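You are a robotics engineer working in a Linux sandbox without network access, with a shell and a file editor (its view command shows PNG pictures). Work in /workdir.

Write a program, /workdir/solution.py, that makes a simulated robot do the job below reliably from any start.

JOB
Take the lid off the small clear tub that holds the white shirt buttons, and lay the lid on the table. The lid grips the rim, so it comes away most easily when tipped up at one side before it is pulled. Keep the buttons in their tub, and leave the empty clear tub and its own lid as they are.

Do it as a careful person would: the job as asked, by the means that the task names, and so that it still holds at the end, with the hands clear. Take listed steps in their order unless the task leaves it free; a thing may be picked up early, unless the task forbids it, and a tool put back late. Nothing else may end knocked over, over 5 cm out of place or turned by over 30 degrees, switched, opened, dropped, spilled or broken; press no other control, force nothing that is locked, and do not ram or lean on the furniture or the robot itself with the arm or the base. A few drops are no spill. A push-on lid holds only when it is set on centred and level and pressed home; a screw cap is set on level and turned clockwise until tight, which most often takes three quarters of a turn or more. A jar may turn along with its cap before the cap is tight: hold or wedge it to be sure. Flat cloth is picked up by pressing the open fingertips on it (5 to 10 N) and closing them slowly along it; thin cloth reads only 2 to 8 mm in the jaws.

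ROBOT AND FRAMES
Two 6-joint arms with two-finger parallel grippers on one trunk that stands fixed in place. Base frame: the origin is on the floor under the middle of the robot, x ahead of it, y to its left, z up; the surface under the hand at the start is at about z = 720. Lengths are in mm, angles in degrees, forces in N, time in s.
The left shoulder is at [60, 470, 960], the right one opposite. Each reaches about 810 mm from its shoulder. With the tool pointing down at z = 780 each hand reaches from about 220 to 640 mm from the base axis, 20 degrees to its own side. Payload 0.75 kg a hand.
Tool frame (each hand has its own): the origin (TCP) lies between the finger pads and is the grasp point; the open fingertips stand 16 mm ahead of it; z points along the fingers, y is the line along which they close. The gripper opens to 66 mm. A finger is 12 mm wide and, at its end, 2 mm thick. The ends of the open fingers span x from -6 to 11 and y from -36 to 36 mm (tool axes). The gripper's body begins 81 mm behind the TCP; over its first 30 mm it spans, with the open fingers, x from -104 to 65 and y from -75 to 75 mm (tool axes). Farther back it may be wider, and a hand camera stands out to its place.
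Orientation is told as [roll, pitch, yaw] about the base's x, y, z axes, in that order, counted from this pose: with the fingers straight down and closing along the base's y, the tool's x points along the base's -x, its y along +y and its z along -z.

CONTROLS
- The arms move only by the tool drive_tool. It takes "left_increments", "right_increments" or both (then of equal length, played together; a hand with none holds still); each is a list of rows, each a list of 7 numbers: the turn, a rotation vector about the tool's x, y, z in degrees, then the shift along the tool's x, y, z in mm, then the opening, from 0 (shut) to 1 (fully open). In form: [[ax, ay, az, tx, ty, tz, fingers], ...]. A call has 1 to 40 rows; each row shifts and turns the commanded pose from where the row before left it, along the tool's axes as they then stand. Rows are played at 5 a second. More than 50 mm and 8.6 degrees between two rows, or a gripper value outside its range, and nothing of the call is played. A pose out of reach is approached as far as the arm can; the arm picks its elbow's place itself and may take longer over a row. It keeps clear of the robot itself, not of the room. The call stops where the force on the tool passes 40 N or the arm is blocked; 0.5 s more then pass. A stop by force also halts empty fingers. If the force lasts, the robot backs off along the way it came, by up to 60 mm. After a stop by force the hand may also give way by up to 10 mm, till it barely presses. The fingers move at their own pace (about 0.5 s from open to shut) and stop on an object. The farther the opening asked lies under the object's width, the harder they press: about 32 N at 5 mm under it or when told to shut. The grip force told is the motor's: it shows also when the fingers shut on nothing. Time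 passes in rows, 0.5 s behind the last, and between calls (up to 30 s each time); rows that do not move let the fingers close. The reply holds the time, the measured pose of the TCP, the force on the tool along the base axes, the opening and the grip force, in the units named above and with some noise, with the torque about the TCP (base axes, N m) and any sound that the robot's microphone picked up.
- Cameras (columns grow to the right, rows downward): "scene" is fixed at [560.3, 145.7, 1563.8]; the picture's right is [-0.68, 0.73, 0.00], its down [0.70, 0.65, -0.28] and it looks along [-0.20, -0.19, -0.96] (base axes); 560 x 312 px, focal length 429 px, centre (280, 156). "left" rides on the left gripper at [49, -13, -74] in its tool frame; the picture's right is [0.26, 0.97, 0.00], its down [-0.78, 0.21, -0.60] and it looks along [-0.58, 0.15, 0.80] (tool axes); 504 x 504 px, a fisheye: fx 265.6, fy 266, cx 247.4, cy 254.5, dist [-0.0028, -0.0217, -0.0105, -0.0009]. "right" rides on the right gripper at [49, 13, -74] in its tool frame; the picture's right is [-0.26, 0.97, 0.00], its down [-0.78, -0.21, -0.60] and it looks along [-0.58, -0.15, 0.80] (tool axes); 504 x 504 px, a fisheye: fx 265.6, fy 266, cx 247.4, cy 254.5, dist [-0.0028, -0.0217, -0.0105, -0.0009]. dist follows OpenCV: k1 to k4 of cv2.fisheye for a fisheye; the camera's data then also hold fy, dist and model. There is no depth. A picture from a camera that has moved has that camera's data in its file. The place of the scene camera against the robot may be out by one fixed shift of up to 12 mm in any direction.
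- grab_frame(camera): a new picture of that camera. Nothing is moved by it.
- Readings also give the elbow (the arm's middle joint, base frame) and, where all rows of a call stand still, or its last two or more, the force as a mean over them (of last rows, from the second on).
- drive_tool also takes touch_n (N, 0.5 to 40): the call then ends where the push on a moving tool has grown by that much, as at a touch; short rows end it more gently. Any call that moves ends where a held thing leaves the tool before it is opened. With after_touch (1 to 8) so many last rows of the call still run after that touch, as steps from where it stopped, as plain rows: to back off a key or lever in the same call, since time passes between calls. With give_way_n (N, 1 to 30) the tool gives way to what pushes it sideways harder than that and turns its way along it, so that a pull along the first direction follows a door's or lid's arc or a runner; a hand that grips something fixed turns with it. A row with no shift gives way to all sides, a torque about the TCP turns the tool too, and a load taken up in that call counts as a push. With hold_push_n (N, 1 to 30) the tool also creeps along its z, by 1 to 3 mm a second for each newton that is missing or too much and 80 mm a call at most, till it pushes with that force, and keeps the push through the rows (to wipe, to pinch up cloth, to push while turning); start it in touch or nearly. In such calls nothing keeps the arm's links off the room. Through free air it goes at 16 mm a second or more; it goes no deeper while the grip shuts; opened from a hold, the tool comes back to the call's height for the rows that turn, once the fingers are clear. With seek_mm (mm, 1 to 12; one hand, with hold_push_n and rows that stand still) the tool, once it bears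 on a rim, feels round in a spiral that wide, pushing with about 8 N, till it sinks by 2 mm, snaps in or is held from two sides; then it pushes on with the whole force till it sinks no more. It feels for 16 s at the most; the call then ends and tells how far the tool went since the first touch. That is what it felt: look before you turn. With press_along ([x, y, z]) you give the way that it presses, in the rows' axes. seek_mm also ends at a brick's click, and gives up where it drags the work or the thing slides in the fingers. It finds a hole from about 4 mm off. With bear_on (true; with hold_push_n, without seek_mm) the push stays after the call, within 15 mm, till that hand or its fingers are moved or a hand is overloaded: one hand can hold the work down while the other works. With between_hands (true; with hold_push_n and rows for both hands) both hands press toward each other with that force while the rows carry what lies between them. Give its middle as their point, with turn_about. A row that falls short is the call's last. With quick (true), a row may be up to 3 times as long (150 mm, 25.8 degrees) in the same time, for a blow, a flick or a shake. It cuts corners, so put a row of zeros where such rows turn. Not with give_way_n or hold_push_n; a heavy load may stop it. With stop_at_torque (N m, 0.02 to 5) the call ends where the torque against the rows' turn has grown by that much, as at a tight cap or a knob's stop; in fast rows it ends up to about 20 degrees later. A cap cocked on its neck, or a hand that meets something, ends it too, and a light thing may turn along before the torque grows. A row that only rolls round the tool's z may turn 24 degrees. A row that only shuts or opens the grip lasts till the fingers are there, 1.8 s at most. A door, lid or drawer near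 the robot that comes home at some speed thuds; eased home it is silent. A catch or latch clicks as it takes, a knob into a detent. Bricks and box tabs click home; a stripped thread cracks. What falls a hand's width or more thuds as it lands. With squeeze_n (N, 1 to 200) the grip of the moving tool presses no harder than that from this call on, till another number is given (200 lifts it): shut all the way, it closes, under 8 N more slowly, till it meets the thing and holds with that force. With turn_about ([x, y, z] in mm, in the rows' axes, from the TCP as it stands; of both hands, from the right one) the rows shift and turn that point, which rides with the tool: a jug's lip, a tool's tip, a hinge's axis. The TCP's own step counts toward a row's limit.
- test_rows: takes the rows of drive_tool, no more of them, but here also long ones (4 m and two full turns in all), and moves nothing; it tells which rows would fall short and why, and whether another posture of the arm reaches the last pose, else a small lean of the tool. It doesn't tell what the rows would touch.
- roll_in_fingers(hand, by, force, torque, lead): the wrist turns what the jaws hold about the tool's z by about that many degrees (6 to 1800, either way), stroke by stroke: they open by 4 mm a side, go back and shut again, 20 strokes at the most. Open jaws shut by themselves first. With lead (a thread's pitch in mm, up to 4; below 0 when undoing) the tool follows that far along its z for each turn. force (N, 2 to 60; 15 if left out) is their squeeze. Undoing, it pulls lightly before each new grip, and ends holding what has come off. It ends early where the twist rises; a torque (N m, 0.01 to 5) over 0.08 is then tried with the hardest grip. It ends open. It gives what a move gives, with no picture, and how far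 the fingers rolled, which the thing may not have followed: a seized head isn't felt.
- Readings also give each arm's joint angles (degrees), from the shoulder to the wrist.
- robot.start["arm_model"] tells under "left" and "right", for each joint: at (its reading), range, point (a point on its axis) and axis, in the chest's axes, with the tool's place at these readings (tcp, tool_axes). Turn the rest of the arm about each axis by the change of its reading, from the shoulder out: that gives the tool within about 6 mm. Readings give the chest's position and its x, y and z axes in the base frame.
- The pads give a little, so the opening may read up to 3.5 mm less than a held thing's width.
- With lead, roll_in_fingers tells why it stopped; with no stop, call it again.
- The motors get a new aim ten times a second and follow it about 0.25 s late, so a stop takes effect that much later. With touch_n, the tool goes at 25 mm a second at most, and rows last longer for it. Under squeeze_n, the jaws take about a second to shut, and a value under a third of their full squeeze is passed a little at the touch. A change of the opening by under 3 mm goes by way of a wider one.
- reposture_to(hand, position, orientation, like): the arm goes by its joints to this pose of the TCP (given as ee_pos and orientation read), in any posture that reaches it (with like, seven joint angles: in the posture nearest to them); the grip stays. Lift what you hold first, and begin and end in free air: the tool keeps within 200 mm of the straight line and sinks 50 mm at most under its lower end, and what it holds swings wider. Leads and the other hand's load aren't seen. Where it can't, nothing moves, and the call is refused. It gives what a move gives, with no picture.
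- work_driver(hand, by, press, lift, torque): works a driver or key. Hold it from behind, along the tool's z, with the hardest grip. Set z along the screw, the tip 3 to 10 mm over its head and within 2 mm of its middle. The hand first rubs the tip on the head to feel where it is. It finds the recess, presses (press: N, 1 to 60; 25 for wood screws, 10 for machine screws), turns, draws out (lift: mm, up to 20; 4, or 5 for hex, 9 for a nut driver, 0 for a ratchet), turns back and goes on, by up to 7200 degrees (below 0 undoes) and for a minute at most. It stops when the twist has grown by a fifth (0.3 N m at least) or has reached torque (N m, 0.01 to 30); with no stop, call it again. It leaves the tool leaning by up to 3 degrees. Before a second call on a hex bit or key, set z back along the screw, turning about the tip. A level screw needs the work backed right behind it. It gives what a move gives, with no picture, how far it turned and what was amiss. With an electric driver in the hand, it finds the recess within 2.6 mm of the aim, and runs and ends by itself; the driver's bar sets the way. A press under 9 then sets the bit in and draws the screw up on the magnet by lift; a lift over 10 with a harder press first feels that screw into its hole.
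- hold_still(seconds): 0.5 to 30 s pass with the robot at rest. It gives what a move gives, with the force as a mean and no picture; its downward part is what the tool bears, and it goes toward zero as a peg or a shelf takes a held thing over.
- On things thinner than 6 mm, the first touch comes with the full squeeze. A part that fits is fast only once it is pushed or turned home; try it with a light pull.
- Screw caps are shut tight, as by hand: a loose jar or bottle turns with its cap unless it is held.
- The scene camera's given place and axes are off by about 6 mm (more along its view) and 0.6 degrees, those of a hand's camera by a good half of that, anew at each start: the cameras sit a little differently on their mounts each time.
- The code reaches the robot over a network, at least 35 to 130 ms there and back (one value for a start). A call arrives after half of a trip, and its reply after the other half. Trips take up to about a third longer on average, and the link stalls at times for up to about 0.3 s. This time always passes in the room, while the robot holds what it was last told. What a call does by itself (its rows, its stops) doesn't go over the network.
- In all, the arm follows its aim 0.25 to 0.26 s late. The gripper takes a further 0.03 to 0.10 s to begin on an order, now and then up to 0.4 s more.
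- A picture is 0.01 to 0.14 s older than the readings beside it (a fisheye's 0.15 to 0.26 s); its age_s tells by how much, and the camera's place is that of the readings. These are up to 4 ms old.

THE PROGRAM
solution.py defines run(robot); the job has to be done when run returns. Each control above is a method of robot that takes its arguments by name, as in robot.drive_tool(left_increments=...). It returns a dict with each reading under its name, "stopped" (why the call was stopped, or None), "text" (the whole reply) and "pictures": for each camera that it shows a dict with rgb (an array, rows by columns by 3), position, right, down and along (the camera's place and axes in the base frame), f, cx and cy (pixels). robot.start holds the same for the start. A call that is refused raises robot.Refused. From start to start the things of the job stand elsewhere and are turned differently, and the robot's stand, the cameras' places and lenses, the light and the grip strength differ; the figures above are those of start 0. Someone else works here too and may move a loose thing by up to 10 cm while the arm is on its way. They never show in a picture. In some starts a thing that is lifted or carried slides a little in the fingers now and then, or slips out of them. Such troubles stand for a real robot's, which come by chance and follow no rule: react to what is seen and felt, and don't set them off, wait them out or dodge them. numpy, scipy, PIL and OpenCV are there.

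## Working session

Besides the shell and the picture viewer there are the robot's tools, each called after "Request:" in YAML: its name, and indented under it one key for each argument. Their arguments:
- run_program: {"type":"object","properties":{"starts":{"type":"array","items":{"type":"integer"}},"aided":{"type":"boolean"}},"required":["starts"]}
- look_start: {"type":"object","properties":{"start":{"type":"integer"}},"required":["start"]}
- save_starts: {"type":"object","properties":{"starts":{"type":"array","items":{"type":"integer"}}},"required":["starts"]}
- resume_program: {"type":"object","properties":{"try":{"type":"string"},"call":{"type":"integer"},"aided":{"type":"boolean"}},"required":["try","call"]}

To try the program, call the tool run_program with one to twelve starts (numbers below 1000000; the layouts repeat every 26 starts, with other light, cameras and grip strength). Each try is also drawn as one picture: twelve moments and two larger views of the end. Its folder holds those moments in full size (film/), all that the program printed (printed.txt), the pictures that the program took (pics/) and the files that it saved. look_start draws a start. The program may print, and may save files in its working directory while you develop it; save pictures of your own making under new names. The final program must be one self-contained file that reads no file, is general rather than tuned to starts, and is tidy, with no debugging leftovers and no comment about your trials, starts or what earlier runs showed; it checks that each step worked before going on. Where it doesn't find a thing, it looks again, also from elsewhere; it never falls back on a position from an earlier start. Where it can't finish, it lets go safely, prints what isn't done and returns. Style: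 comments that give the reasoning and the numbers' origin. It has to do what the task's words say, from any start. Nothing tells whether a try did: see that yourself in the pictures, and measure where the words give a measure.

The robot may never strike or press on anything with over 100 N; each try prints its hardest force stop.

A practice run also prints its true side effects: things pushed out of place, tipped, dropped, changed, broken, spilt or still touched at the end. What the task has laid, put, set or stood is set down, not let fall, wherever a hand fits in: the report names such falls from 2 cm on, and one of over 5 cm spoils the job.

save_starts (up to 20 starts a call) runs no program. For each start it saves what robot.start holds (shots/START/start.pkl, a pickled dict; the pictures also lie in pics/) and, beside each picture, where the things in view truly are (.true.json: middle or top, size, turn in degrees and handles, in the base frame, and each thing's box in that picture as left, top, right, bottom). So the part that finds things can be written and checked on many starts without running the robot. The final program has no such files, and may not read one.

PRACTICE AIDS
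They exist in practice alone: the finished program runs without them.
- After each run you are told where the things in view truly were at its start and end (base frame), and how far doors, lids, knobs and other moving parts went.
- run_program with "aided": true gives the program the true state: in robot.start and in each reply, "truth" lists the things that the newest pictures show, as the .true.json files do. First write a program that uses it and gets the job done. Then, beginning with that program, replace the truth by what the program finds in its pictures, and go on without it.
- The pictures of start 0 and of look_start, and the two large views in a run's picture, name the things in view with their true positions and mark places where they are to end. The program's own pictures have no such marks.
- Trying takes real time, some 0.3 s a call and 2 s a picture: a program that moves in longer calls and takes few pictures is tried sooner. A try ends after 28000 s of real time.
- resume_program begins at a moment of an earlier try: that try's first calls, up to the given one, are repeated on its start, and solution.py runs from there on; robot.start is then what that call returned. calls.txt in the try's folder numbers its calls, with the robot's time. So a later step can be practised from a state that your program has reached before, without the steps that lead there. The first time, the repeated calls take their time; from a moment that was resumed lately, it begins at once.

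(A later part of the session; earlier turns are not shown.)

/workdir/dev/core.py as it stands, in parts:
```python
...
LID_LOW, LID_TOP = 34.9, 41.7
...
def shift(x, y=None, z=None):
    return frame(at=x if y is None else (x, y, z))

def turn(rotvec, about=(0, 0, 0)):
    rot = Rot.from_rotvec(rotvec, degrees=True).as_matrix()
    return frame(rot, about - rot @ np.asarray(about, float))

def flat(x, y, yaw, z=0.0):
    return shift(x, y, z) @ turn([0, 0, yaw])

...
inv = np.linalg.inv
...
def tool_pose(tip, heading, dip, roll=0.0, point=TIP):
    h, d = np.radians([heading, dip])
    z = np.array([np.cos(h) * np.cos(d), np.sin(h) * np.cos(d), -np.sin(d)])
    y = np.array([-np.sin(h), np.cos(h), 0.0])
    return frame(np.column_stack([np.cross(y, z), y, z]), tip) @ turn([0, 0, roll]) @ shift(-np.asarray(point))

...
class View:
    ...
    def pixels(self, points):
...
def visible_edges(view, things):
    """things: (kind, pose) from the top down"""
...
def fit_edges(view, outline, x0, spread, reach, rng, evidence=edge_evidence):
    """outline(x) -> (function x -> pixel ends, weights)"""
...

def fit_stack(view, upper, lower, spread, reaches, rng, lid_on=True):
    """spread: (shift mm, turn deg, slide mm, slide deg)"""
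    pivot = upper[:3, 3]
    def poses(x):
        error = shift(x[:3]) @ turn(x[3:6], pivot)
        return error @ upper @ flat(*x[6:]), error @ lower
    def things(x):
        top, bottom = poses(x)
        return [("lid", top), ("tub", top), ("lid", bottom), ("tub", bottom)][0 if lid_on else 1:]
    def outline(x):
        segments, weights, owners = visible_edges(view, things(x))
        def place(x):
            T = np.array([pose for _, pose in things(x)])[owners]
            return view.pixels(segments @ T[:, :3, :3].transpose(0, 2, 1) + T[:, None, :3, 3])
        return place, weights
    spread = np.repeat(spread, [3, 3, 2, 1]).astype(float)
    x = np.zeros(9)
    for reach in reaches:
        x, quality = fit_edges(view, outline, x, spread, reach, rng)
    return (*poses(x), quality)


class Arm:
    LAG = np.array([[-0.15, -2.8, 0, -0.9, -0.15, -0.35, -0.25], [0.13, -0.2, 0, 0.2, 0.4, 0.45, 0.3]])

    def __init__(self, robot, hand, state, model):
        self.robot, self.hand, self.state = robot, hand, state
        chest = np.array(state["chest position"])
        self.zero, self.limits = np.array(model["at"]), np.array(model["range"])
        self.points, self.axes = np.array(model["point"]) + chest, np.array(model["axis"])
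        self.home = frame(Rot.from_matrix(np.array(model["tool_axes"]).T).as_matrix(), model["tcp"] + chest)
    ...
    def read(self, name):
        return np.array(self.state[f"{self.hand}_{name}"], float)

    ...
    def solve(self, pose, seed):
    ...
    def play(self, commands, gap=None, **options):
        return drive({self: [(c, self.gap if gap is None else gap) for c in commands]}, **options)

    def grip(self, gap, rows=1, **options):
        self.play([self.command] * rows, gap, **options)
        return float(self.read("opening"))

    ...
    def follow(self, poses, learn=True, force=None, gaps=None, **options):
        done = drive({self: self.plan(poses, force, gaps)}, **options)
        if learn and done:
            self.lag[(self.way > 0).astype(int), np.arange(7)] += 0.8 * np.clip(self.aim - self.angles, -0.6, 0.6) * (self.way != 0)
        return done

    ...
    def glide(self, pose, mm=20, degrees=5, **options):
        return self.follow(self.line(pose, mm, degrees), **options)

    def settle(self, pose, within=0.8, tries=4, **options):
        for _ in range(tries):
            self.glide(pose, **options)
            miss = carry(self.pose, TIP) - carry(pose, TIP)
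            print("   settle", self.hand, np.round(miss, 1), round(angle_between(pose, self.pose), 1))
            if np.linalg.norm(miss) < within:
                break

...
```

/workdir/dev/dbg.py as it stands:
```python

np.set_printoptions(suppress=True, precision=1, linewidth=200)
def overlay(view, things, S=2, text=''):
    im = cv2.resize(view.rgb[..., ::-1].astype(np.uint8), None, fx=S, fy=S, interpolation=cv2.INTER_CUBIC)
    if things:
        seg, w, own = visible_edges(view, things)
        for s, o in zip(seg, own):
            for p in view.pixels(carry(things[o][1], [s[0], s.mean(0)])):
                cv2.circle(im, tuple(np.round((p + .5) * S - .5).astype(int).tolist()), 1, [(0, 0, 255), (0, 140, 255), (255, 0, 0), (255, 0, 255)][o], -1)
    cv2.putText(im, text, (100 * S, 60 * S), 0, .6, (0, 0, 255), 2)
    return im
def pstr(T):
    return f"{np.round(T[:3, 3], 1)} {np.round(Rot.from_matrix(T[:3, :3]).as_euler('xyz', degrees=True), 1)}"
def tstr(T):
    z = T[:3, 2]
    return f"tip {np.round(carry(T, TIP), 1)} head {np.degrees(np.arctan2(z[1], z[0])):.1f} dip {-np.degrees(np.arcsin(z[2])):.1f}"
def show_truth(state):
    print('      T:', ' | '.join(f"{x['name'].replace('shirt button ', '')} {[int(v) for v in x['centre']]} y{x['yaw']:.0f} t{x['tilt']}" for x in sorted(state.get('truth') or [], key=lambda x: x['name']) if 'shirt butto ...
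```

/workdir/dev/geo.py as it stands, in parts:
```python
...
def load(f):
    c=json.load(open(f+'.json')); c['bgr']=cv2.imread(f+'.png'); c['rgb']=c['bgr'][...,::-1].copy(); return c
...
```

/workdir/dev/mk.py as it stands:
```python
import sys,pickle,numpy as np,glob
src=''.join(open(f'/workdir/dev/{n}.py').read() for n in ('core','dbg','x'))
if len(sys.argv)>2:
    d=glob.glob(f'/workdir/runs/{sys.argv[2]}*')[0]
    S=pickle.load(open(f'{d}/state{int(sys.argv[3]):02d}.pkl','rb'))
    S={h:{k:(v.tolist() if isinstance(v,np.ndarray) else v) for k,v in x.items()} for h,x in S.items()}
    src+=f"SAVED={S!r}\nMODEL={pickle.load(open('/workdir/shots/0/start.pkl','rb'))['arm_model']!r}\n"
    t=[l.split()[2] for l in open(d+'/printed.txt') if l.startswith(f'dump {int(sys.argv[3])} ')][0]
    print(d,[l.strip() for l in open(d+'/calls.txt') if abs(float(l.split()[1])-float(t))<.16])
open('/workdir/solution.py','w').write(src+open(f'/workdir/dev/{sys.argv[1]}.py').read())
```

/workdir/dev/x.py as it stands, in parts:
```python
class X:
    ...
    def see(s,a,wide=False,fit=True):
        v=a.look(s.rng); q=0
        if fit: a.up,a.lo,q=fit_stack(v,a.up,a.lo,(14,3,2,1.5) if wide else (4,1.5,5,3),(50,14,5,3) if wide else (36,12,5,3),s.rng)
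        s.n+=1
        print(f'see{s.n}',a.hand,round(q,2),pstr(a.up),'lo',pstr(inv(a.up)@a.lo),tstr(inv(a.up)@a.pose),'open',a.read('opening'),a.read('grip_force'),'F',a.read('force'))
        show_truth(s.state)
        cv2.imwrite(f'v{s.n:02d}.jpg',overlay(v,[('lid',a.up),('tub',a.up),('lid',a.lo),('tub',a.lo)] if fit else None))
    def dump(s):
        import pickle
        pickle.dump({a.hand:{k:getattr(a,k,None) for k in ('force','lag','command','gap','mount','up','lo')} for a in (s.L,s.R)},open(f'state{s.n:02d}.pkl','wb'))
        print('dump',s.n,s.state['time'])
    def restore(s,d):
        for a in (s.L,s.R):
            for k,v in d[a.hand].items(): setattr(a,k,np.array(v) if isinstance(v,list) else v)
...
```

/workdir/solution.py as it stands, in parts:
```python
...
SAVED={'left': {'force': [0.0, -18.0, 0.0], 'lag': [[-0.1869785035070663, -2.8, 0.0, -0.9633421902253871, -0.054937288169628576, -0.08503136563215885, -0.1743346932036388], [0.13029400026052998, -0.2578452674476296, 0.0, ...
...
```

View /workdir/pics/a.png

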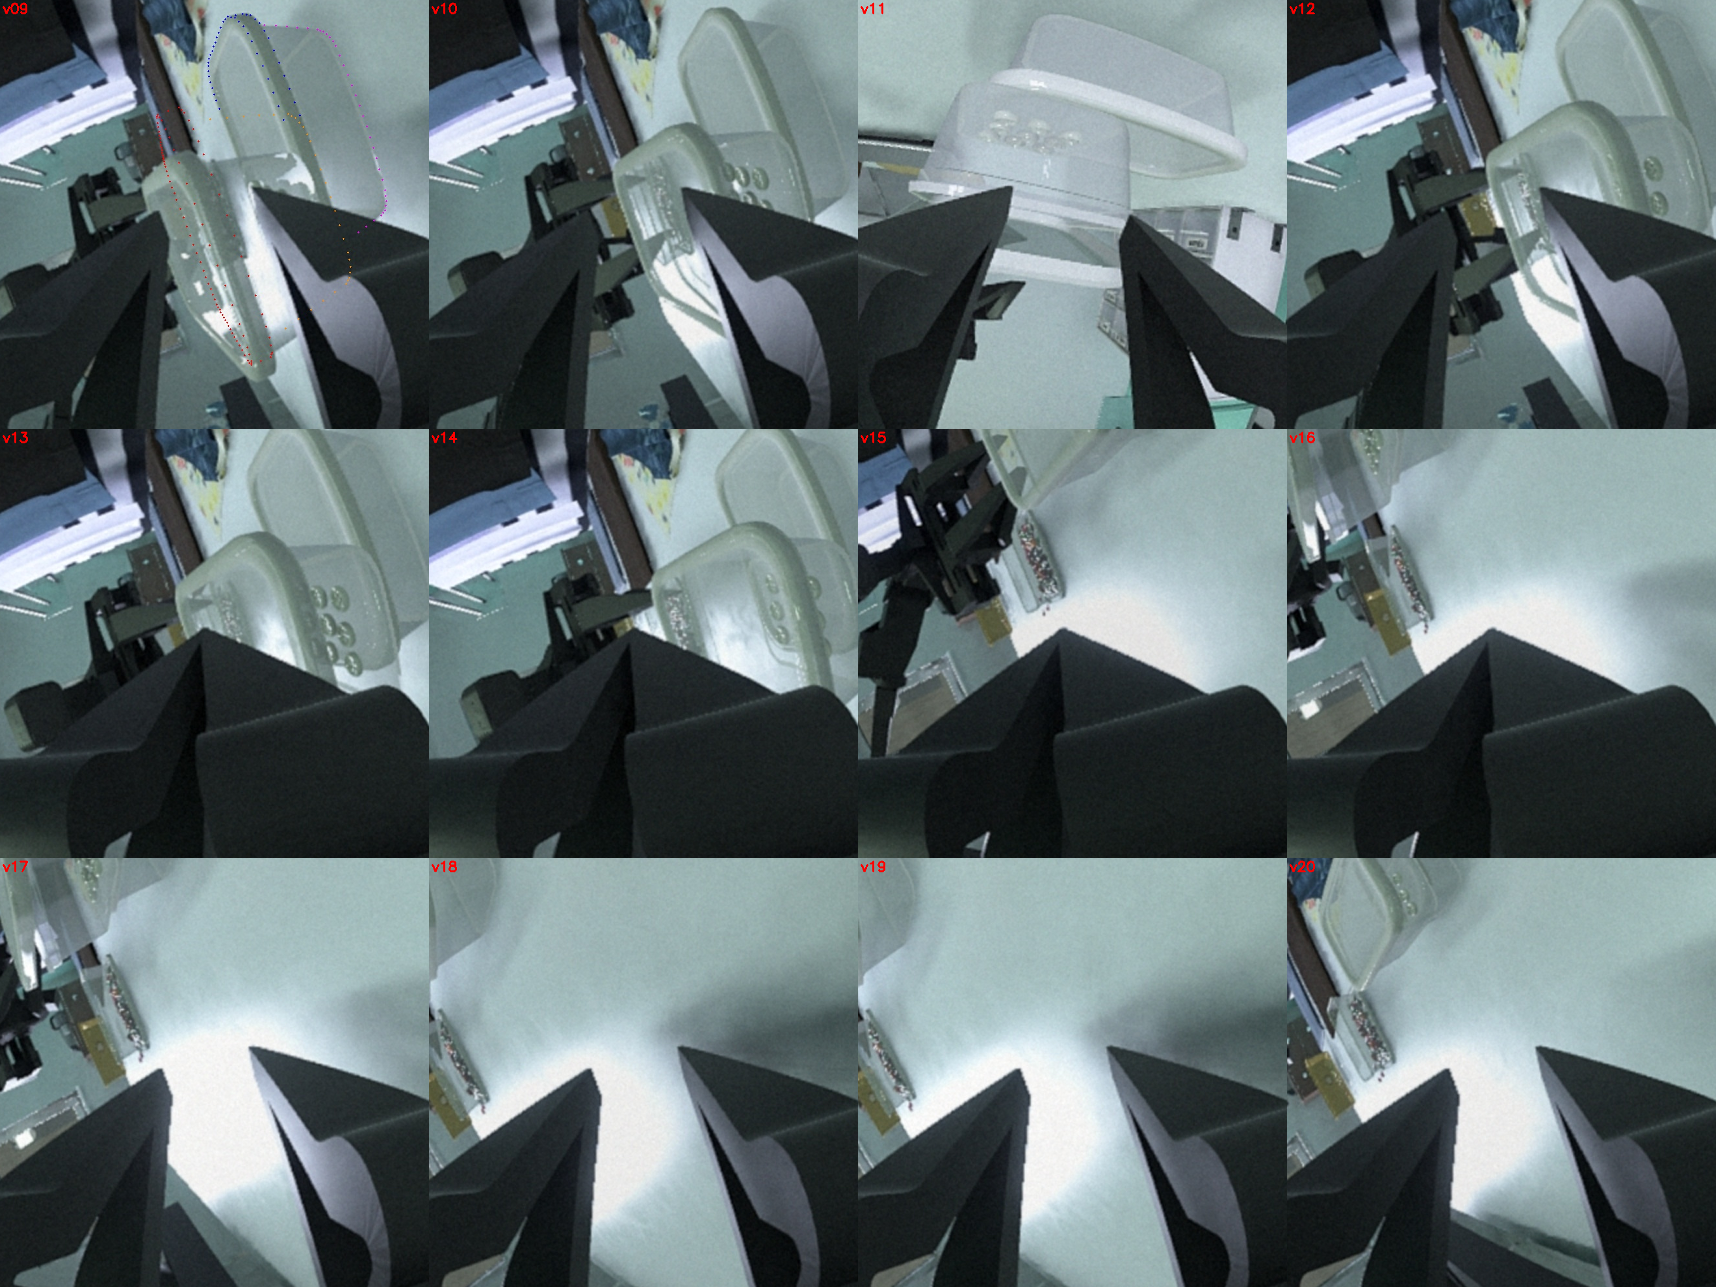

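```bash
cd /workdir && dev/pp 018; echo; dev/pp 017; ls runs/018_start0 runs/018_start0/film; cat dev/e9.py dev/e8.py
```

```text
 6N L [-24.9 53.7 25.5 9.4 51.7 25.3] [-12.5 9.9 0.3] R [-15.2 -38.6 23.9 2. -45.4 45.3] [ 4.2 -4.8 -3.2] g 28.3 0.1
see1 left 0.33 [560.7 78. 749.2] [2.8 3.5 2.4] tip [-14. 54.9 20.9] head -93.0 dip 29.7 open 34.4 1.1 F [-12.5 9.9 0.3]
 T: tub [550, 83, 791] y-3 t3 | tub lid [548, 85, 814] y0 t4 | S [590, 80, 740] y-90 t0 | S lid [590, 80, 758] y-90 t0
 down L [-23.4 54. 17.4 11. 51.9 17.4] [-19.7 12.9 7.3] R [ -9.1 -38.6 17.1 8.1 -45.4 38.5] [-17.5 -20.5 9.9] g 28.3 0.0
see2 left 0.37 [565.6 78.8 749.8] [1.8 3. 3.1] tip [-10.1 54.7 13.2] head -94.5 dip 30.6 open 34.4 1.0 F [-19.7 12.9 7.3]
 T: tub [557, 84, 784] y-3 t2 | tub lid [555, 88, 806] y0 t4 | S [590, 80, 740] y-90 t0 | S lid [590, 80, 758] y-90 t0
 off L [-28.6 57.6 17. 5.3 54.9 16.6] [ 17.2 -5.4 -10.3] R [-10. -63.9 16.5 7.3 -70.8 38. ] [ 13.6 12.5 -12. ] g 28.4 0.1
see3 right 0.27 [546.8 85.4 775.4] [ 3.6 -0.6 6. ] tip [ -1.7 -74.5 24.2] head 51.4 dip 10.4 open 28.4 0.1 F [ 13.6 12.5 -12. ]
 T: tub [552, 85, 782] y-6 t0 | tub lid [550, 90, 804] y-3 t4 | S [590, 80, 740] y-90 t0 | S lid [590, 80, 758] y-90 t0
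see4 left 0.38 [566. 73.7 747.1] [3.7 2.2 6.1] tip [-8.2 65. 13. ] head -98.3 dip 28.7 open 34.0 0.0 F [ 17.2 -5.4 -10.3]
 T: tub [552, 85, 782] y-6 t0 | tub lid [550, 90, 804] y-3 t4 | S [590, 80, 740] y-90 t0 | S lid [590, 80, 758] y-90 t0
dump 4 54.6
see5 right 0.24 [545.3 84.1 773.4] [1.6 0.2 5.9] tip [ -4. -72.2 35.1] head 62.1 dip 13.0 open 26.5 0.0 F [-3.9 -1.8 -8.1]
 T: tub [552, 85, 782] y-6 t0 | tub lid [550, 90, 804] y-3 t4 | S [590, 80, 740] y-90 t0 | S lid [590, 80, 758] y-90 t0
see6 left 0.3 [567.1 73.9 745.9] [4.4 0.6 8.9] tip [ 0.4 71.4 37.3] head -94.4 dip 29.4 open 34.0 0.0 F [ 13.6 -4.4 -10.4]
 T: tub [552, 84, 782] y-6 t0 | tub lid [551, 86, 808] y-3 t8 | S [590, 80, 740] y-90 t0 | S lid [590, 80, 758] y-90 t0
see7 left 0.3 [563.2 75.8 746.8] [ 4.4 0.6 10.2] tip [ 5.2 60. 39.4] head -91.0 dip 29.9 open 34.0 0.0 F [20.3 -5.4 -9.3]
 T: tub [553, 76, 782] y-5 t0 | tub lid [552, 76, 808] y-3 t8 | S [590, 80, 740] y-90 t0 | S lid [590, 80, 758] y-90 t0
see8 right 0.21 [548.4 75.5 772.2] [1.7 1.3 5.8] tip [ -0.5 -48.3 40.7] head 61.9 dip 14.6 open 26.5 0.0 F [ 0.6 0.4 -8.5]
 T: tub [553, 76, 782] y-5 t0 | tub lid [552, 75, 808] y-2 t9 | S [590, 80, 740] y-90 t0 | S lid [590, 80, 758] y-90 t0
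see9 right 0.25 [545.8 73.8 771.5] [1.5 1. 4.7] tip [ 7.9 -50.9 38.6] head 63.0 dip 15.3 open 26.5 0.0 F [-17.2 -11. 8.2]
 T: tub [553, 76, 782] y-5 t0 | tub lid [552, 75, 808] y-2 t9 | S [590, 80, 740] y-90 t0 | S lid [590, 80, 758] y-90 t0
dump 9 74.9
see10 right 0 [545.8 73.8 771.5] [1.5 1. 4.7] tip [ 4. -53.1 65. ] head 62.0 dip 14.9 open 26.5 0.1 F [ 18. 10. -11.]
 T: tub [553, 76, 782] y-5 t0 | tub lid [551, 75, 809] y-2 t9 | S [590, 80, 740] y-90 t0 | S lid [590, 80, 758] y-90 t0
see11 left 0 [563.2 75.8 746.8] [ 4.4 0.6 10.2] tip [ 4.3 59.7 41. ] head -91.0 dip 29.9 open 34.0 0.1 F [10.4 -2.2 -7.6]
 T: tub [553, 76, 782] y-5 t0 | tub lid [551, 75, 809] y-2 t9 | S [590, 80, 740] y-90 t0 | S lid [590, 80, 758] y-90 t0
dump 11 78.5
see12 right 0 [545.8 73.8 771.5] [1.5 1. 4.7] tip [ 4.3 -35.8 72.6] head 61.9 dip 15.1 open 26.5 0.2 F [-16.3 -13.7 7.5]
 T: tub [553, 76, 782] y-5 t0 | tub lid [551, 75, 809] y-2 t9 | S [590, 80, 740] y-90 t0 | S lid [590, 80, 758] y-90 t0
dump 12 81.1
see13 right 0 [545.8 73.8 771.5] [1.5 1. 4.7] tip [ 2.3 -37.7 61.1] head 62.2 dip 15.2 open 0.0 25.3 F [-0.4 1.3 4.3]
 T: tub [553, 76, 782] y-5 t0 | tub lid [552, 75, 809] y-2 t10 | S [590, 80, 740] y-90 t0 | S lid [590, 80, 758] y-90 t0
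dump 13 84.8
see14 right 0 [545.8 73.8 771.5] [1.5 1. 4.7] tip [ 2.1 -40.9 86.9] head 62.1 dip 15.0 open 0.0 24.4 F [ 15.6 13.3 -11.4]
 T: tub [553, 76, 782] y-5 t0 | tub lid [552, 74, 809] y-2 t9 | S [590, 80, 740] y-90 t0 | S lid [590, 80, 758] y-90 t0
see15 right 0 [545.8 73.8 771.5] [1.5 1. 4.7] tip [-129.2 -39.6 92.1] head 62.0 dip 24.3 open 0.0 25.6 F [ 9.9 11.8 -9.9]
 T: tub [553, 76, 782] y-5 t0 | tub lid [552, 74, 808] y-2 t9 | S [590, 80, 740] y-90 t0 | S lid [590, 80, 758] y-90 t0
dump 15 89.2
see16 right 0 [545.8 73.8 771.5] [1.5 1. 4.7] tip [-128.8 -39.6 4. ] head 61.8 dip 24.9 open 0.0 24.8 F [ -7.5 -11. 8.4]
 T: tub [553, 75, 782] y-5 t0 | tub lid [552, 73, 808] y-2 t9 | S [590, 80, 740] y-90 t0 | S lid [590, 80, 758] y-90 t0
dump 16 92.8
see17 right 0 [545.8 73.8 771.5] [1.5 1. 4.7] tip [-127.5 -38.6 6.8] head 61.8 dip 24.9 open 24.5 0.0 F [-3.2 -3.9 -7.9]
 T: tub [553, 75, 782] y-5 t0 | tub lid [552, 73, 808] y-2 t9 | S [590, 80, 740] y-90 t0 | S lid [590, 80, 758] y-89 t0
see18 right 0 [545.8 73.8 771.5] [1.5 1. 4.7] tip [-125.8 -50.7 -31. ] head 62.0 dip 42.0 open 24.5 0.0 F [ -8.3 -11.8 7.5]
 T: tub [553, 75, 782] y-5 t0 | tub lid [552, 72, 808] y-2 t9 | S [590, 80, 740] y-90 t0 | S lid [590, 80, 758] y-89 t0
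dump 18 97.8
see19 right 0 [545.8 73.8 771.5] [1.5 1. 4.7] tip [-131.7 -69.3 -30. ] head 62.3 dip 41.7 open 24.5 0.0 F [ 7.3 10.2 -12.1]
 T: tub [553, 75, 782] y-5 t0 | tub lid [552, 72, 808] y-2 t9 | S [590, 80, 740] y-90 t0 | S lid [590, 80, 758] y-89 t0
see20 right 0 [545.8 73.8 771.5] [1.5 1. 4.7] tip [-151.8 -105.6 70.8] head 61.6 dip 41.9 open 24.5 0.0 F [ 8. 10.3 -9. ]
 T: tub [553, 75, 782] y-5 t0 | tub lid [551, 72, 804] y-2 t3 | S [590, 80, 740] y-89 t0 | S lid [590, 80, 758] y-89 t0

 lock L [-22.6 51.9 24.1 11.5 50.6 23.7] [-0.6 16.9 -3.3] R [-10.8 -40.2 28.7 -6.2 -41.9 34.3] [ 1.8 -16.2 -2.1] g 7.4 0.1
see1 right 0 [549.4 81.2 775.5] [ 3.7 -0.3 1.5] tip [ -5.6 -43.8 28.3] head 56.1 dip 11.1 open 7.4 0.1 F [ 1.8 -16.2 -2.1]
 T: tub [553, 82, 793] y-2 t1 | tub lid [553, 83, 812] y-2 t1 | S [590, 80, 740] y-90 t0 | S lid [590, 80, 758] y-90 t0
dump 1 38.7
 12 L [-23. 52. 24.2 11.2 50.4 24. ] [-0.4 19. -2.3] R [-12.2 -39.4 28. -5.1 -42.1 36.7] [ -0.8 -17.7 -1.3] g 11.5 0.1
see2 right 0 [549.4 81.2 775.5] [ 3.7 -0.3 1.5] tip [ -5.7 -43.5 29.1] head 56.3 dip 10.8 open 11.5 0.1 F [ -0.8 -17.7 -1.3]
 T: tub [552, 82, 793] y-2 t1 | tub lid [552, 83, 811] y-2 t1 | S [590, 80, 740] y-90 t0 | S lid [590, 80, 758] y-90 t0
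 >> heard: pop
 16 L [-23.4 52.3 24.1 10.8 50.7 23.9] [ 0.4 19.1 -2.3] R [-12.6 -39.2 27.2 -3.5 -42.7 38.4] [ 2.3 -17.2 -3. ] g 14.9 0.1
see3 right 0 [549.4 81.2 775.5] [ 3.7 -0.3 1.5] tip [ -5.2 -43.7 29.6] head 56.1 dip 10.8 open 14.9 0.1 F [ 2.3 -17.2 -3. ]
 T: tub [552, 82, 792] y-2 t1 | tub lid [551, 83, 813] y-2 t2 | S [590, 80, 740] y-90 t0 | S lid [590, 80, 758] y-90 t0
 20 L [-23.8 52.3 24.2 10.4 50.6 24.1] [ 0.3 17.5 -2.2] R [-14.2 -38.6 25.5 -2.5 -43.1 39.9] [ -2.5 -20.5 -1.8] g 19.1 0.0
see4 right 0 [549.4 81.2 775.5] [ 3.7 -0.3 1.5] tip [ -5.4 -43.6 29.4] head 56.2 dip 10.8 open 19.1 0.0 F [ -2.5 -20.5 -1.8]
 T: tub [551, 83, 792] y-3 t1 | tub lid [551, 83, 813] y-1 t3 | S [590, 80, 740] y-90 t0 | S lid [590, 80, 758] y-90 t0
 24 L [-24.2 51.9 24.6 10.1 50.1 24.5] [ 0.9 18.7 -2.1] R [-15.3 -38.4 23.9 -1. -43.9 41.6] [ -1.8 -20.4 -2.1] g 23.4 0.2
see5 right 0 [549.4 81.2 775.5] [ 3.7 -0.3 1.5] tip [ -5.2 -43.9 29.6] head 56.3 dip 10.9 open 23.4 0.2 F [ -1.8 -20.4 -2.1]
 T: tub [550, 82, 791] y-3 t2 | tub lid [549, 83, 814] y-1 t5 | S [590, 80, 740] y-90 t0 | S lid [590, 80, 758] y-90 t0
 28 L [-24.5 51.7 24.7 9.9 49.9 24.6] [ 1.4 18.7 -1.2] R [-15.4 -38.3 22.7 1.5 -44.9 43.6] [ -1.8 -20.3 -1.2] g 27.7 0.1
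see6 right 0 [549.4 81.2 775.5] [ 3.7 -0.3 1.5] tip [ -4. -44.3 29.9] head 56.0 dip 10.8 open 27.7 0.1 F [ -1.8 -20.3 -1.2]
 T: tub [550, 82, 790] y-3 t3 | tub lid [548, 83, 814] y-1 t5 | S [590, 80, 740] y-90 t0 | S lid [590, 80, 758] y-90 t0
dump 6 44.3
 28 L [-23.9 51.8 25.1 10.6 50.1 24.9] [ 1.7 18.4 -2.2] R [-12.7 -38.3 28.9 -5.8 -40.9 37.3] [ 0.3 -18.2 -2.2] g 11.2 0.0
see7 right 0 [549.4 81.2 775.5] [ 3.7 -0.3 1.5] tip [ -6.3 -42.3 29.9] head 56.5 dip 10.9 open 11.2 0.0 F [ 0.3 -18.2 -2.2]
 T: tub [552, 83, 794] y-2 t1 | tub lid [548, 86, 814] y-2 t4 | S [590, 80, 740] y-90 t0 | S lid [590, 80, 758] y-90 t0
 5N L [-23.4 54.3 25.9 11.2 52.5 25.6] [-4.7 9. 0.5] R [-12.5 -38.1 29.8 -5.5 -40.8 38.5] [ 2.1 -4.6 -2.7] g 11.5 0.0
 down L [-21.5 53.7 18.7 12.7 51.9 18.6] [-9.8 8.2 7.2] R [-11.5 -41.2 21. -4.5 -44. 29.7] [-12.9 -14. 10.1] g 11.5 0.0
see8 left 0 [554.8 77.6 749.2] [3.2 3.1 2.7] tip [-4.3 55.3 14.1] head -93.1 dip 29.2 open 34.2 0.8 F [-9.8 8.2 7.2]
 T: tub [553, 82, 787] y-2 t1 | tub lid [550, 86, 808] y-2 t5 | S [590, 80, 740] y-90 t0 | S lid [590, 80, 758] y-90 t0
dump 8 49.5
 off L [-24.6 57.9 16.6 9.4 55.7 16.4] [ 13.5 -5.4 -10.1] R [-12.6 -63.9 21.1 -5.4 -66.8 29.8] [ 14.2 12.7 -14.3] g 11.7 0.2
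see9 right 0.29 [538.4 85.5 776.6] [ 4.9 -0.1 1. ] tip [ 5.6 -72.9 23. ] head 56.8 dip 11.4 open 29.7 0.0 F [ 10.6 10.1 -12.4]
 T: tub [552, 82, 782] y-2 t0 | tub lid [548, 85, 803] y-2 t4 | S [590, 80, 740] y-90 t0 | S lid [590, 80, 758] y-90 t0
see10 left 0.38 [551.4 72.9 747.3] [3.6 2.6 3.8] tip [-2.7 64.2 13.8] head -95.3 dip 28.9 open 34.0 0.0 F [12.8 -5.8 -9.3]
 T: tub [552, 82, 782] y-2 t0 | tub lid [548, 85, 803] y-2 t4 | S [590, 80, 740] y-90 t0 | S lid [590, 80, 758] y-90 t0
dump 10 54.0
see11 right 0.22 [541.4 92.3 775.5] [ 5.1 0.5 -4.3] tip [ -8.5 -79.3 44.2] head 65.5 dip 15.3 open 29.7 0.1 F [-0.1 0.9 -8.5]
 T: tub [552, 82, 782] y-2 t0 | tub lid [548, 85, 803] y-2 t4 | S [590, 80, 740] y-90 t0 | S lid [590, 80, 758] y-90 t0
see12 right 0.26 [540.3 86.6 775.6] [ 3.2 0.7 -3.6] tip [ -2.6 -53.8 39.4] head 59.4 dip 13.2 open 29.7 0.1 F [-13.3 -12.4 9.1]
 T: tub [552, 82, 782] y-2 t0 | tub lid [548, 85, 803] y-2 t4 | S [590, 80, 740] y-90 t0 | S lid [590, 80, 758] y-90 t0
see13 right 0.29 [542.7 87.3 776.3] [ 3.6 0.6 -7.5] tip [ 2.1 -53.8 40.3] head 63.6 dip 15.6 open 29.7 0.1 F [-4.1 -3.6 -8.9]
 T: tub [552, 82, 782] y-2 t0 | tub lid [548, 85, 803] y-2 t4 | S [590, 80, 740] y-90 t0 | S lid [590, 80, 758] y-90 t0
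dump 13 66.5
see14 right 0 [542.7 87.3 776.3] [ 3.6 0.6 -7.5] tip [ -0.5 -52.7 56.9] head 60.2 dip 15.0 open 29.7 0.1 F [ 14.9 12.9 -11.1]
 T: tub [552, 82, 782] y-2 t0 | tub lid [547, 86, 806] y-2 t6 | S [590, 80, 740] y-90 t0 | S lid [590, 80, 758] y-90 t0
see15 left 0 [551.4 72.9 747.3] [3.6 2.6 3.8] tip [-1.7 64.9 17.6] head -95.0 dip 28.8 open 34.0 0.1 F [ 7.1 -3.5 -6.5]
 T: tub [552, 82, 782] y-2 t0 | tub lid [547, 86, 806] y-2 t6 | S [590, 80, 740] y-90 t0 | S lid [590, 80, 758] y-90 t0
dump 15 70.3
runs/018_start0:
calls.txt
film
film.png
log.txt
pics
printed.txt
solution.py
state04.pkl
state09.pkl
state11.pkl
state12.pkl
state13.pkl
state15.pkl
state16.pkl
state18.pkl
v01.jpg
v02.jpg
v03.jpg
v04.jpg
v05.jpg
v06.jpg
v07.jpg
v08.jpg
v09.jpg
v10.jpg
v11.jpg
v12.jpg
v13.jpg
v14.jpg
v15.jpg
v16.jpg
v17.jpg
v18.jpg
v19.jpg
v20.jpg

runs/018_start0/film:
00_37s.png
01_42s.png
02_50s.png
03_56s.png
04_61s.png
05_68s.png
06_81s.png
07_87s.png
08_93s.png
09_98s.png
10_104s.png
11_104s.png
def run(robot):
    x=X(robot); L,R=x.L,x.R; x.restore(SAVED)
    x.see(R); E=R.up@inv(true_pose(x.state))
    def low(px,z): return R.up@tool_pose([px+2.3,-8,z+21.3],32,15,-90)
    R.glide(low(-58,20)); R.grip(44)
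    for z in (3,10,17,24,29):
        w=-(32+.2*z)
        R.settle(low(w-14,z),mm=5,tries=2); x.see(R)
        R.settle(low(w-6,z),mm=3,tries=1)
        R.glide(low(w+4,z),mm=2,learn=False); x.see(R)
        c=corners(R,R.up); c2=corners(R,E@true_pose(x.state)); k=c[:,2].argsort()[:2]
        print('PROBE',z,c[k].ravel(),'truth',c2[k].ravel())
        R.glide(low(-52,z),mm=5,learn=False)
def run(robot):
    x=X(robot); L,R=x.L,x.R; x.restore(SAVED)
    L.glide(L.up@tool_pose([15,0,43],-90,60),mm=3,learn=False)
    for k in range(3):
        L.push([0,0,-7]); print(tstr(inv(L.up)@L.pose),L.read('force'))
    x.see(R)
    R.settle(R.up@tool_pose([-35,-8,42],20,15,-90),mm=3,tries=3); x.see(R); x.dump()
    R.glide(R.up@tool_pose([-35,-8,49],20,15,-90),mm=2,learn=False); x.see(R,fit=False)
    for k in range(4):
        R.push([.5,0,2.5]); x.see(R,fit=False); print(tstr(inv(L.up)@L.pose),L.read('force'))
    x.dump()
```

View /workdir/start0/pics/000_scene.png

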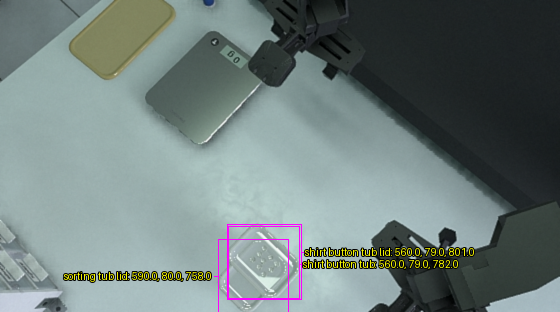

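```bash
cd /workdir && cat dev/t1.py; cat dev/sheet.py; cat > dev/t2.py <<'E'
import pickle
exec(open('/workdir/dev/core.py').read()); exec(open('/workdir/dev/dbg.py').read())
s=pickle.load(open('/workdir/shots/0/start.pkl','rb'))
L=Arm(None,'left',s,s['arm_model']['left'])
print(L.limits)
q=np.array([25,55,0,61,40,55,-86.])
for roll in (-90,90):
  for ty in (79,29):
    q=np.array([25,55,0,61,40,55,-86.])
    for r in np.linspace(0,roll,5): q,m=L.solve(tool_pose([560,ty+90,800],-90,20,r),q)
    for tip,h,d in (([560,ty+55,795],-90,12),([560,ty+55,795],-90,6),([560,ty+55,795],-80,12),([430,ty+55,830],-90,12),([430,ty+55,765],-90,25),([430,ty+65,725],-90,42),([430,ty+75,725],-90,65),([430,ty+55,765],-70,25),([560,ty+190,765],-90,25),([560,ty+200,725],-90,45)):
        q,m=L.solve(tool_pose(tip,h,d,roll),q); print(roll,tip,h,d,q,round(m,1))
E
python3 dev/t2.py; python3 - <<'E'
import json
for t in json.load(open('/workdir/shots/0/pics/000_scene.true.json')) if 0 else []: print(t)
import glob
for f in glob.glob('/workdir/shots/0/pics/*.true.json'):
    d=json.load(open(f)); d=d if isinstance(d,list) else d.get('things',d)
    for t in d:
        if 'button ' not in t['name'] or 'tub' in t['name']: print(f[-20:],{k:v for k,v in t.items() if k in('name','centre','size','yaw','top')})
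E
```

```text
import pickle,sys
exec(open('/workdir/dev/core.py').read()); exec(open('/workdir/dev/dbg.py').read())
st=pickle.load(open('/workdir/shots/0/start.pkl','rb'))
L,R=[Arm(None,h,dict(st),st['arm_model'][h]) for h in ('left','right')]
if __name__=='__main__':
  print(R.limits.T)
  for ty in (79,29):
    U=flat(560,ty,0,762)
    for roll,seed in ((-90,[48,54,0,84,6,-30,-94]),(90,[48,54,0,84,6,-30,94])):
      for dip in (10,15,25):
        q=seed
        for h in (45,60,75,90):
            q,m=R.solve(U@tool_pose([0,-52,38],h,dip,roll),q); print(ty,roll,dip,h,q,round(m,1))
    for roll,seed in ((0,[25,55,0,61,40,55,-86]),(180,[25,55,0,61,40,55,94])):
      q=seed
      for dip in (40,30,20,15):
        q,m=L.solve(U@tool_pose([0,40,8],-90,dip,roll),q); print('L',ty,roll,dip,q,round(m,1))
import sys,cv2,numpy as np
def sheet(files,out,cols=2,scale=1.6,crop=None,rot=False,clahe=False):
    ims=[]
    for f in files:
        im=cv2.imread(f) if isinstance(f,str) else f
        if crop: im=im[crop[1]:crop[3],crop[0]:crop[2]]
        if rot: im=im[::-1,::-1]
        im=cv2.resize(np.ascontiguousarray(im),None,fx=scale,fy=scale,interpolation=cv2.INTER_CUBIC)
        if clahe:
            l=cv2.cvtColor(im,cv2.COLOR_BGR2LAB); l[...,0]=cv2.createCLAHE(3,(4,4)).apply(l[...,0]); im=cv2.cvtColor(l,cv2.COLOR_LAB2BGR)
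        if isinstance(f,str): cv2.putText(im,'/'.join(f.split('/')[-3::2]),(4,16),0,0.5,(0,0,255),1)
        ims.append(im)
    h=max(i.shape[0] for i in ims); w=max(i.shape[1] for i in ims)
    W=np.zeros((h*((len(ims)+cols-1)//cols),w*cols,3),np.uint8)
    for k,i in enumerate(ims): W[k//cols*h:k//cols*h+i.shape[0],k%cols*w:k%cols*w+i.shape[1]]=i
    cv2.imwrite(out,W)
[[-175.  175.]
 [-104.   70.]
 [   0.    0.]
 [   2.  178.]
 [-175.  175.]
 [-105.  126.]
 [-175.  175.]]
-90 [560, 134, 795] -90 12 [ 13.9  63.7   0.   68.   90.1  71.7 -40.3] 0.0
-90 [560, 134, 795] -90 6 [ 13.5  67.    0.   66.2  94.9  76.1 -43.1] 0.0
-90 [560, 134, 795] -80 12 [ 15.3  58.5   0.   80.3 101.3  64.5 -48.8] 0.0
-90 [430, 134, 830] -90 12 [ 18.5  43.3   0.  107.7 100.4  70.6 -60.9] 0.0
-90 [430, 134, 765] -90 25 [ 20.6  46.9   0.  105.3  95.7  58.5 -59.3] 0.0
-90 [430, 144, 725] -90 42 [ 23.9  45.6   0.  103.7  83.1  43.2 -47.1] 0.0
-90 [430, 154, 725] -90 65 [31.  40.8  0.  98.6 40.5 34.  -1.8] 0.0
-90 [430, 134, 765] -70 25 [ 26.2  42.6   0.  118.9 127.7  52.6 -74. ] 0.0
-90 [560, 269, 765] -90 25 [  0.6  58.9   0.   75.   71.8  72.6 -40.9] 0.0
-90 [560, 279, 725] -90 45 [  4.4  56.1   0.   75.8  55.2  59.2 -30.3] 0.0
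-90 [560, 84, 795] -90 12 [ 19.1  66.2   0.   62.2  92.3  67.7 -36.9] 0.0
-90 [560, 84, 795] -90 6 [ 18.8  69.4   0.   60.4  97.5  71.8 -40.1] 0.0
-90 [560, 84, 795] -80 12 [ 20.8  60.7   0.   75.1 104.3  60.2 -46.4] 0.0
-90 [430, 84, 830] -90 12 [ 25.1  45.1   0.  103.  105.3  66.7 -58.7] 0.0
-90 [430, 84, 765] -90 25 [ 27.   48.7   0.  100.2  99.4  55.  -55.8] 0.0
-90 [430, 94, 725] -90 42 [ 30.   47.9   0.   97.8  83.7  40.4 -41. ] 0.0
-90 [430, 104, 725] -90 65 [36.3 44.3  0.  90.8 36.4 35.1  7.9] 0.0
-90 [430, 84, 765] -70 25 [ 33.2  44.3   0.  113.2 133.1  48.1 -72.1] 0.0
-90 [560, 219, 765] -90 25 [  6.3  59.3   0.   73.9  75.1  68.8 -39.1] 0.0
-90 [560, 229, 725] -90 45 [ 10.   57.1   0.   73.6  56.7  56.4 -26.3] 0.0
90 [560, 134, 795] -90 12 [  14.1   62.5    0.    70.8   90.8   71.5 -175. ] 164.1
90 [560, 134, 795] -90 6 [  13.7   65.8    0.    69.    95.5   76.  -175. ] 173.7
90 [560, 134, 795] -80 12 [  15.7   57.6    0.    82.5  102.3   64.4 -175. ] 192.9
90 [430, 134, 830] -90 12 [  18.8   42.7    0.   109.5  101.2   70.6 -175. ] 234.4
90 [430, 134, 765] -90 25 [  21.    46.2    0.   107.1   96.8   58.4 -175. ] 229.1
90 [430, 144, 725] -90 42 [  24.4   44.9    0.   105.5   84.6   42.8 -175. ] 187.1
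90 [430, 154, 725] -90 65 [  31.6   40.     0.   100.4   41.5   32.9 -175. ] 26.1
90 [430, 134, 765] -70 25 [  27.1   42.2    0.   120.1  129.3   52.8 -175. ] 279.3
90 [560, 269, 765] -90 25 [   0.6   57.8    0.    77.6   72.3   72.  -175. ] 165.6
90 [560, 279, 725] -90 45 [   4.4   54.9    0.    78.5   56.    58.3 -175. ] 128.0
90 [560, 84, 795] -90 12 [  19.4   64.9    0.    65.2   93.2   67.5 -175. ] 152.7
90 [560, 84, 795] -90 6 [  19.1   68.1    0.    63.4   98.3   71.8 -175. ] 163.8
90 [560, 84, 795] -80 12 [  21.3   59.7    0.    77.4  105.4   60.1 -175. ] 184.7
90 [430, 84, 830] -90 12 [  25.5   44.4    0.   104.8  106.2   66.7 -175. ] 226.5
90 [430, 84, 765] -90 25 [  27.5   48.1    0.   101.9  100.6   54.8 -175. ] 217.2
90 [430, 94, 725] -90 42 [  30.5   47.2    0.    99.5   85.3   39.9 -175. ] 166.1
90 [430, 104, 725] -90 65 [  36.9   43.5    0.    92.6   37.2   34.  -172.6] 0.0
90 [430, 84, 765] -70 25 [  34.2   43.9    0.   114.3  134.7   48.2 -175. ] 272.7
90 [560, 219, 765] -90 25 [   6.4   58.2    0.    76.5   75.7   68.3 -175. ] 159.3
90 [560, 229, 725] -90 45 [  10.1   55.9    0.    76.3   57.7   55.4 -175. ] 114.2
/000_scene.true.json {'name': 'shirt button tub', 'centre': [560.0, 79.0, 782.0], 'size': [80.0, 110.0, 40.0], 'yaw': 0.0}
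/000_scene.true.json {'name': 'white table', 'top': [570.0, 165.0, 720.0], 'size': [1480.0, 840.0], 'yaw': -90.0}
/000_scene.true.json {'name': 'shirt button tub lid', 'centre': [560.0, 79.0, 801.0], 'size': [86.0, 116.0, 7.0], 'yaw': 0.0}
/000_scene.true.json {'name': '12.5 mm flower button', 'centre': [506.0, 403.0, 730.0], 'size': [11.0, 12.0, 3.0], 'yaw': 52.0}
/000_scene.true.json {'name': '15 mm domed button', 'centre': [486.0, 411.0, 727.0], 'size': [15.0, 14.0, 3.0], 'yaw': -26.0}
/000_scene.true.json {'name': '15 mm domed button', 'centre': [499.0, 412.0, 729.0], 'size': [15.0, 14.0, 3.0], 'yaw': 84.0}
/000_scene.true.json {'name': '12.5 mm button', 'centre': [508.0, 415.0, 730.0], 'size': [12.0, 12.0, 3.0], 'yaw': -54.0}
/000_scene.true.json {'name': '15 mm button', 'centre': [498.0, 424.0, 730.0], 'size': [15.0, 14.0, 3.0], 'yaw': 48.0}
/000_scene.true.json {'name': '10 mm button', 'centre': [486.0, 430.0, 728.0], 'size': [10.0, 10.0, 3.0], 'yaw': -159.0}
/000_scene.true.json {'name': '15 mm flower button', 'centre': [515.0, 426.0, 730.0], 'size': [14.0, 14.0, 3.0], 'yaw': 102.0}
/000_scene.true.json {'name': '12.5 mm flower button', 'centre': [486.0, 442.0, 728.0], 'size': [11.0, 12.0, 3.0], 'yaw': -63.0}
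/000_scene.true.json {'name': 'sorting tub lid', 'centre': [590.0, 80.0, 758.0], 'size': [86.0, 116.0, 7.0], 'yaw': -90.0}
/000_scene.true.json {'name': '15 mm flower button', 'centre': [519.0, 437.0, 733.0], 'size': [14.0, 14.0, 3.0], 'yaw': -81.0}
/000_scene.true.json {'name': '12.5 mm flower button', 'centre': [495.0, 440.0, 726.0], 'size': [11.0, 12.0, 3.0], 'yaw': 36.0}
/000_scene.true.json {'name': 'mixed button tub', 'centre': [543.0, 433.0, 745.0], 'size': [94.0, 146.0, 46.0], 'yaw': -93.0}
/000_scene.true.json {'name': '12.5 mm domed button', 'centre': [504.0, 446.0, 730.0], 'size': [12.0, 12.0, 3.0], 'yaw': 135.0}
/000_right.true.json {'name': 'shirt button tub', 'centre': [560.0, 79.0, 782.0], 'size': [80.0, 110.0, 40.0], 'yaw': 0.0}
/000_right.true.json {'name': 'white table', 'top': [570.0, 165.0, 720.0], 'size': [1480.0, 840.0], 'yaw': -90.0}
/000_right.true.json {'name': 'shirt button tub lid', 'centre': [560.0, 79.0, 801.0], 'size': [86.0, 116.0, 7.0], 'yaw': 0.0}
/000_right.true.json {'name': '12.5 mm flower button', 'centre': [506.0, 403.0, 730.0], 'size': [11.0, 12.0, 3.0], 'yaw': 52.0}
/000_right.true.json {'name': '15 mm domed button', 'centre': [486.0, 411.0, 727.0], 'size': [15.0, 14.0, 3.0], 'yaw': -26.0}
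/000_right.true.json {'name': '15 mm domed button', 'centre': [499.0, 412.0, 729.0], 'size': [15.0, 14.0, 3.0], 'yaw': 84.0}
/000_right.true.json {'name': '12.5 mm button', 'centre': [508.0, 415.0, 730.0], 'size': [12.0, 12.0, 3.0], 'yaw': -54.0}
/000_right.true.json {'name': '15 mm button', 'centre': [498.0, 424.0, 730.0], 'size': [15.0, 14.0, 3.0], 'yaw': 48.0}
/000_right.true.json {'name': '10 mm button', 'centre': [486.0, 430.0, 728.0], 'size': [10.0, 10.0, 3.0], 'yaw': -159.0}
/000_right.true.json {'name': '15 mm flower button', 'centre': [515.0, 426.0, 730.0], 'size': [14.0, 14.0, 3.0], 'yaw': 102.0}
/000_right.true.json {'name': '12.5 mm flower button', 'centre': [486.0, 442.0, 728.0], 'size': [11.0, 12.0, 3.0], 'yaw': -63.0}
/000_right.true.json {'name': 'sorting tub lid', 'centre': [590.0, 80.0, 758.0], 'size': [86.0, 116.0, 7.0], 'yaw': -90.0}
/000_right.true.json {'name': '15 mm flower button', 'centre': [519.0, 437.0, 733.0], 'size': [14.0, 14.0, 3.0], 'yaw': -81.0}
/000_right.true.json {'name': '12.5 mm flower button', 'centre': [495.0, 440.0, 726.0], 'size': [11.0, 12.0, 3.0], 'yaw': 36.0}
/000_right.true.json {'name': 'mixed button tub', 'centre': [543.0, 433.0, 745.0], 'size': [94.0, 146.0, 46.0], 'yaw': -93.0}
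/000_right.true.json {'name': '12.5 mm domed button', 'centre': [504.0, 446.0, 730.0], 'size': [12.0, 12.0, 3.0], 'yaw': 135.0}
s/000_left.true.json {'name': 'shirt button tub', 'centre': [560.0, 79.0, 782.0], 'size': [80.0, 110.0, 40.0], 'yaw': 0.0}
s/000_left.true.json {'name': 'white table', 'top': [570.0, 165.0, 720.0], 'size': [1480.0, 840.0], 'yaw': -90.0}
s/000_left.true.json {'name': 'shirt button tub lid', 'centre': [560.0, 79.0, 801.0], 'size': [86.0, 116.0, 7.0], 'yaw': 0.0}
s/000_left.true.json {'name': '12.5 mm flower button', 'centre': [506.0, 403.0, 730.0], 'size': [11.0, 12.0, 3.0], 'yaw': 52.0}
s/000_left.true.json {'name': '15 mm domed button', 'centre': [486.0, 411.0, 727.0], 'size': [15.0, 14.0, 3.0], 'yaw': -26.0}
s/000_left.true.json {'name': '15 mm domed button', 'centre': [499.0, 412.0, 729.0], 'size': [15.0, 14.0, 3.0], 'yaw': 84.0}
s/000_left.true.json {'name': '12.5 mm button', 'centre': [508.0, 415.0, 730.0], 'size': [12.0, 12.0, 3.0], 'yaw': -54.0}
s/000_left.true.json {'name': '15 mm button', 'centre': [498.0, 424.0, 730.0], 'size': [15.0, 14.0, 3.0], 'yaw': 48.0}
s/000_left.true.json {'name': '10 mm button', 'centre': [486.0, 430.0, 728.0], 'size': [10.0, 10.0, 3.0], 'yaw': -159.0}
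s/000_left.true.json {'name': '15 mm flower button', 'centre': [515.0, 426.0, 730.0], 'size': [14.0, 14.0, 3.0], 'yaw': 102.0}
s/000_left.true.json {'name': '12.5 mm flower button', 'centre': [486.0, 442.0, 728.0], 'size': [11.0, 12.0, 3.0], 'yaw': -63.0}
s/000_left.true.json {'name': 'sorting tub lid', 'centre': [590.0, 80.0, 758.0], 'size': [86.0, 116.0, 7.0], 'yaw': -90.0}
s/000_left.true.json {'name': '15 mm flower button', 'centre': [519.0, 437.0, 733.0], 'size': [14.0, 14.0, 3.0], 'yaw': -81.0}
s/000_left.true.json {'name': '12.5 mm flower button', 'centre': [495.0, 440.0, 726.0], 'size': [11.0, 12.0, 3.0], 'yaw': 36.0}
s/000_left.true.json {'name': 'mixed button tub', 'centre': [543.0, 433.0, 745.0], 'size': [94.0, 146.0, 46.0], 'yaw': -93.0}
s/000_left.true.json {'name': '12.5 mm domed button', 'centre': [504.0, 446.0, 730.0], 'size': [12.0, 12.0, 3.0], 'yaw': 135.0}
```

```bash
cd /workdir && python3 - <<'E'
s=open('dev/core.py').read()
a=s.index('def fit_stack'); b=s.index('class Arm')
s=s[:a]+'''def fit_stack(view, upper, lower, spread, reaches, rng, lid=np.eye(4), play=(0.01, 0.01)):
    """spread: (shift mm, turn deg, slide mm, slide deg)"""
    pivot = upper[:3, 3]
    def poses(x):
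        error = shift(x[:3]) @ turn(x[3:6], pivot)
        seat = None if lid is None else lid @ shift(x[9:12]) @ turn(x[12:], (0, 0, LID_TOP))
        return error @ upper @ flat(*x[6:9]), error @ lower, seat
    def things(x):
        top, bottom, seat = poses(x)
        return ([] if lid is None else [("lid", top @ seat)]) + [("tub", top), ("lid", bottom), ("tub", bottom)]
    def outline(x):
        segments, weights, owners = visible_edges(view, things(x))
        def place(x):
            T = np.array([pose for _, pose in things(x)])[owners]
            return view.pixels(segments @ T[:, :3, :3].transpose(0, 2, 1) + T[:, None, :3, 3])
        return place, weights
    spread = np.repeat([*spread, *play], [3, 3, 2, 1, 3, 3]).astype(float)
    x = np.zeros(15)
    for reach in reaches:
        x, quality = fit_edges(view, outline, x, spread, reach, rng)
    return (*poses(x), quality)


'''+s[b:]
open('dev/core.py','w').write(s)
s=open('dev/x.py').read()
s=s.replace("s.n=0\n","s.n=0; s.seat=np.eye(4); s.play=(.01,.01)\n")
s=s.replace("a.up,a.lo,q=fit_stack(v,a.up,a.lo,(14,3,2,1.5) if wide else (4,1.5,5,3),(50,14,5,3) if wide else (36,12,5,3),s.rng)","a.up,a.lo,s.seat,q=fit_stack(v,a.up,a.lo,(14,3,2,1.5) if wide else (3,1.2,4,3),(50,14,5,3) if wide else (36,12,5,3),s.rng,s.seat,s.play)")
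s=s.replace("        show_truth(s.state)","        if s.play[0]>.1 and s.seat is not None: print('      seat',pstr(s.seat@shift(0,0,38.5)),'up in lo',pstr(inv(a.lo)@a.up))\n        show_truth(s.state)")
s=s.replace("[('lid',a.up),('tub',a.up)","([] if s.seat is None else [('lid',a.up@s.seat)])+[('tub',a.up)")
open('dev/x.py','w').write(s)
E
cat > dev/e15.py <<'E'
def run(robot):
    x=X(robot); L,R=x.L,x.R; x.restore(SAVED)
    x.seat=shift(-2,4,0)@turn([-3,0,0],(0,55,40)); x.play=(2.5,2)
    def lp(y,z,g=30,dip=12,px=0): return L.up@tool_pose([px,y,z],-90,dip,-90,[3.8,g/2,16])
    x.see(L); x.see(R)
    L.glide(shift(0,30,0)@L.pose,mm=8); R.glide(R.up@tool_pose([-50,-90,50],50,18,-90)); x.see(R); x.see(L)
    L.grip(30); L.settle(lp(85,24),tries=1); x.see(L,wide=True)
    L.settle(lp(66,24),tries=2,mm=6); x.see(L); x.dump()
    L.settle(lp(55,26),tries=2,mm=3); x.see(L); x.dump()
    L.glide(lp(57,38),mm=2); x.see(L); x.see(R); x.dump()
    L.glide(lp(77,38),mm=3); x.see(L); x.see(R); x.dump()
    L.glide(lp(77,26),mm=3); x.see(L)
    L.glide(lp(60,26),mm=3); x.see(L); x.dump()
    L.glide(lp(60,62),mm=3); x.see(L,fit=False); x.see(R,fit=False); x.dump()
    L.follow([lp(60,62,g) for g in (26,22,18,14,10,7)],gaps=(26,22,18,14,10,7)); L.grip(0,2); x.see(L,fit=False); x.see(R,fit=False); x.dump()
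    L.glide(lp(60,95,5),mm=6); x.see(L,fit=False); x.see(R,fit=False); x.dump()
E
python3 dev/mk.py e15 018 4
```

```text
/workdir/runs/018_start0 ['44 54.6 s drive_tool', '45 54.7 s grab_frame']
```

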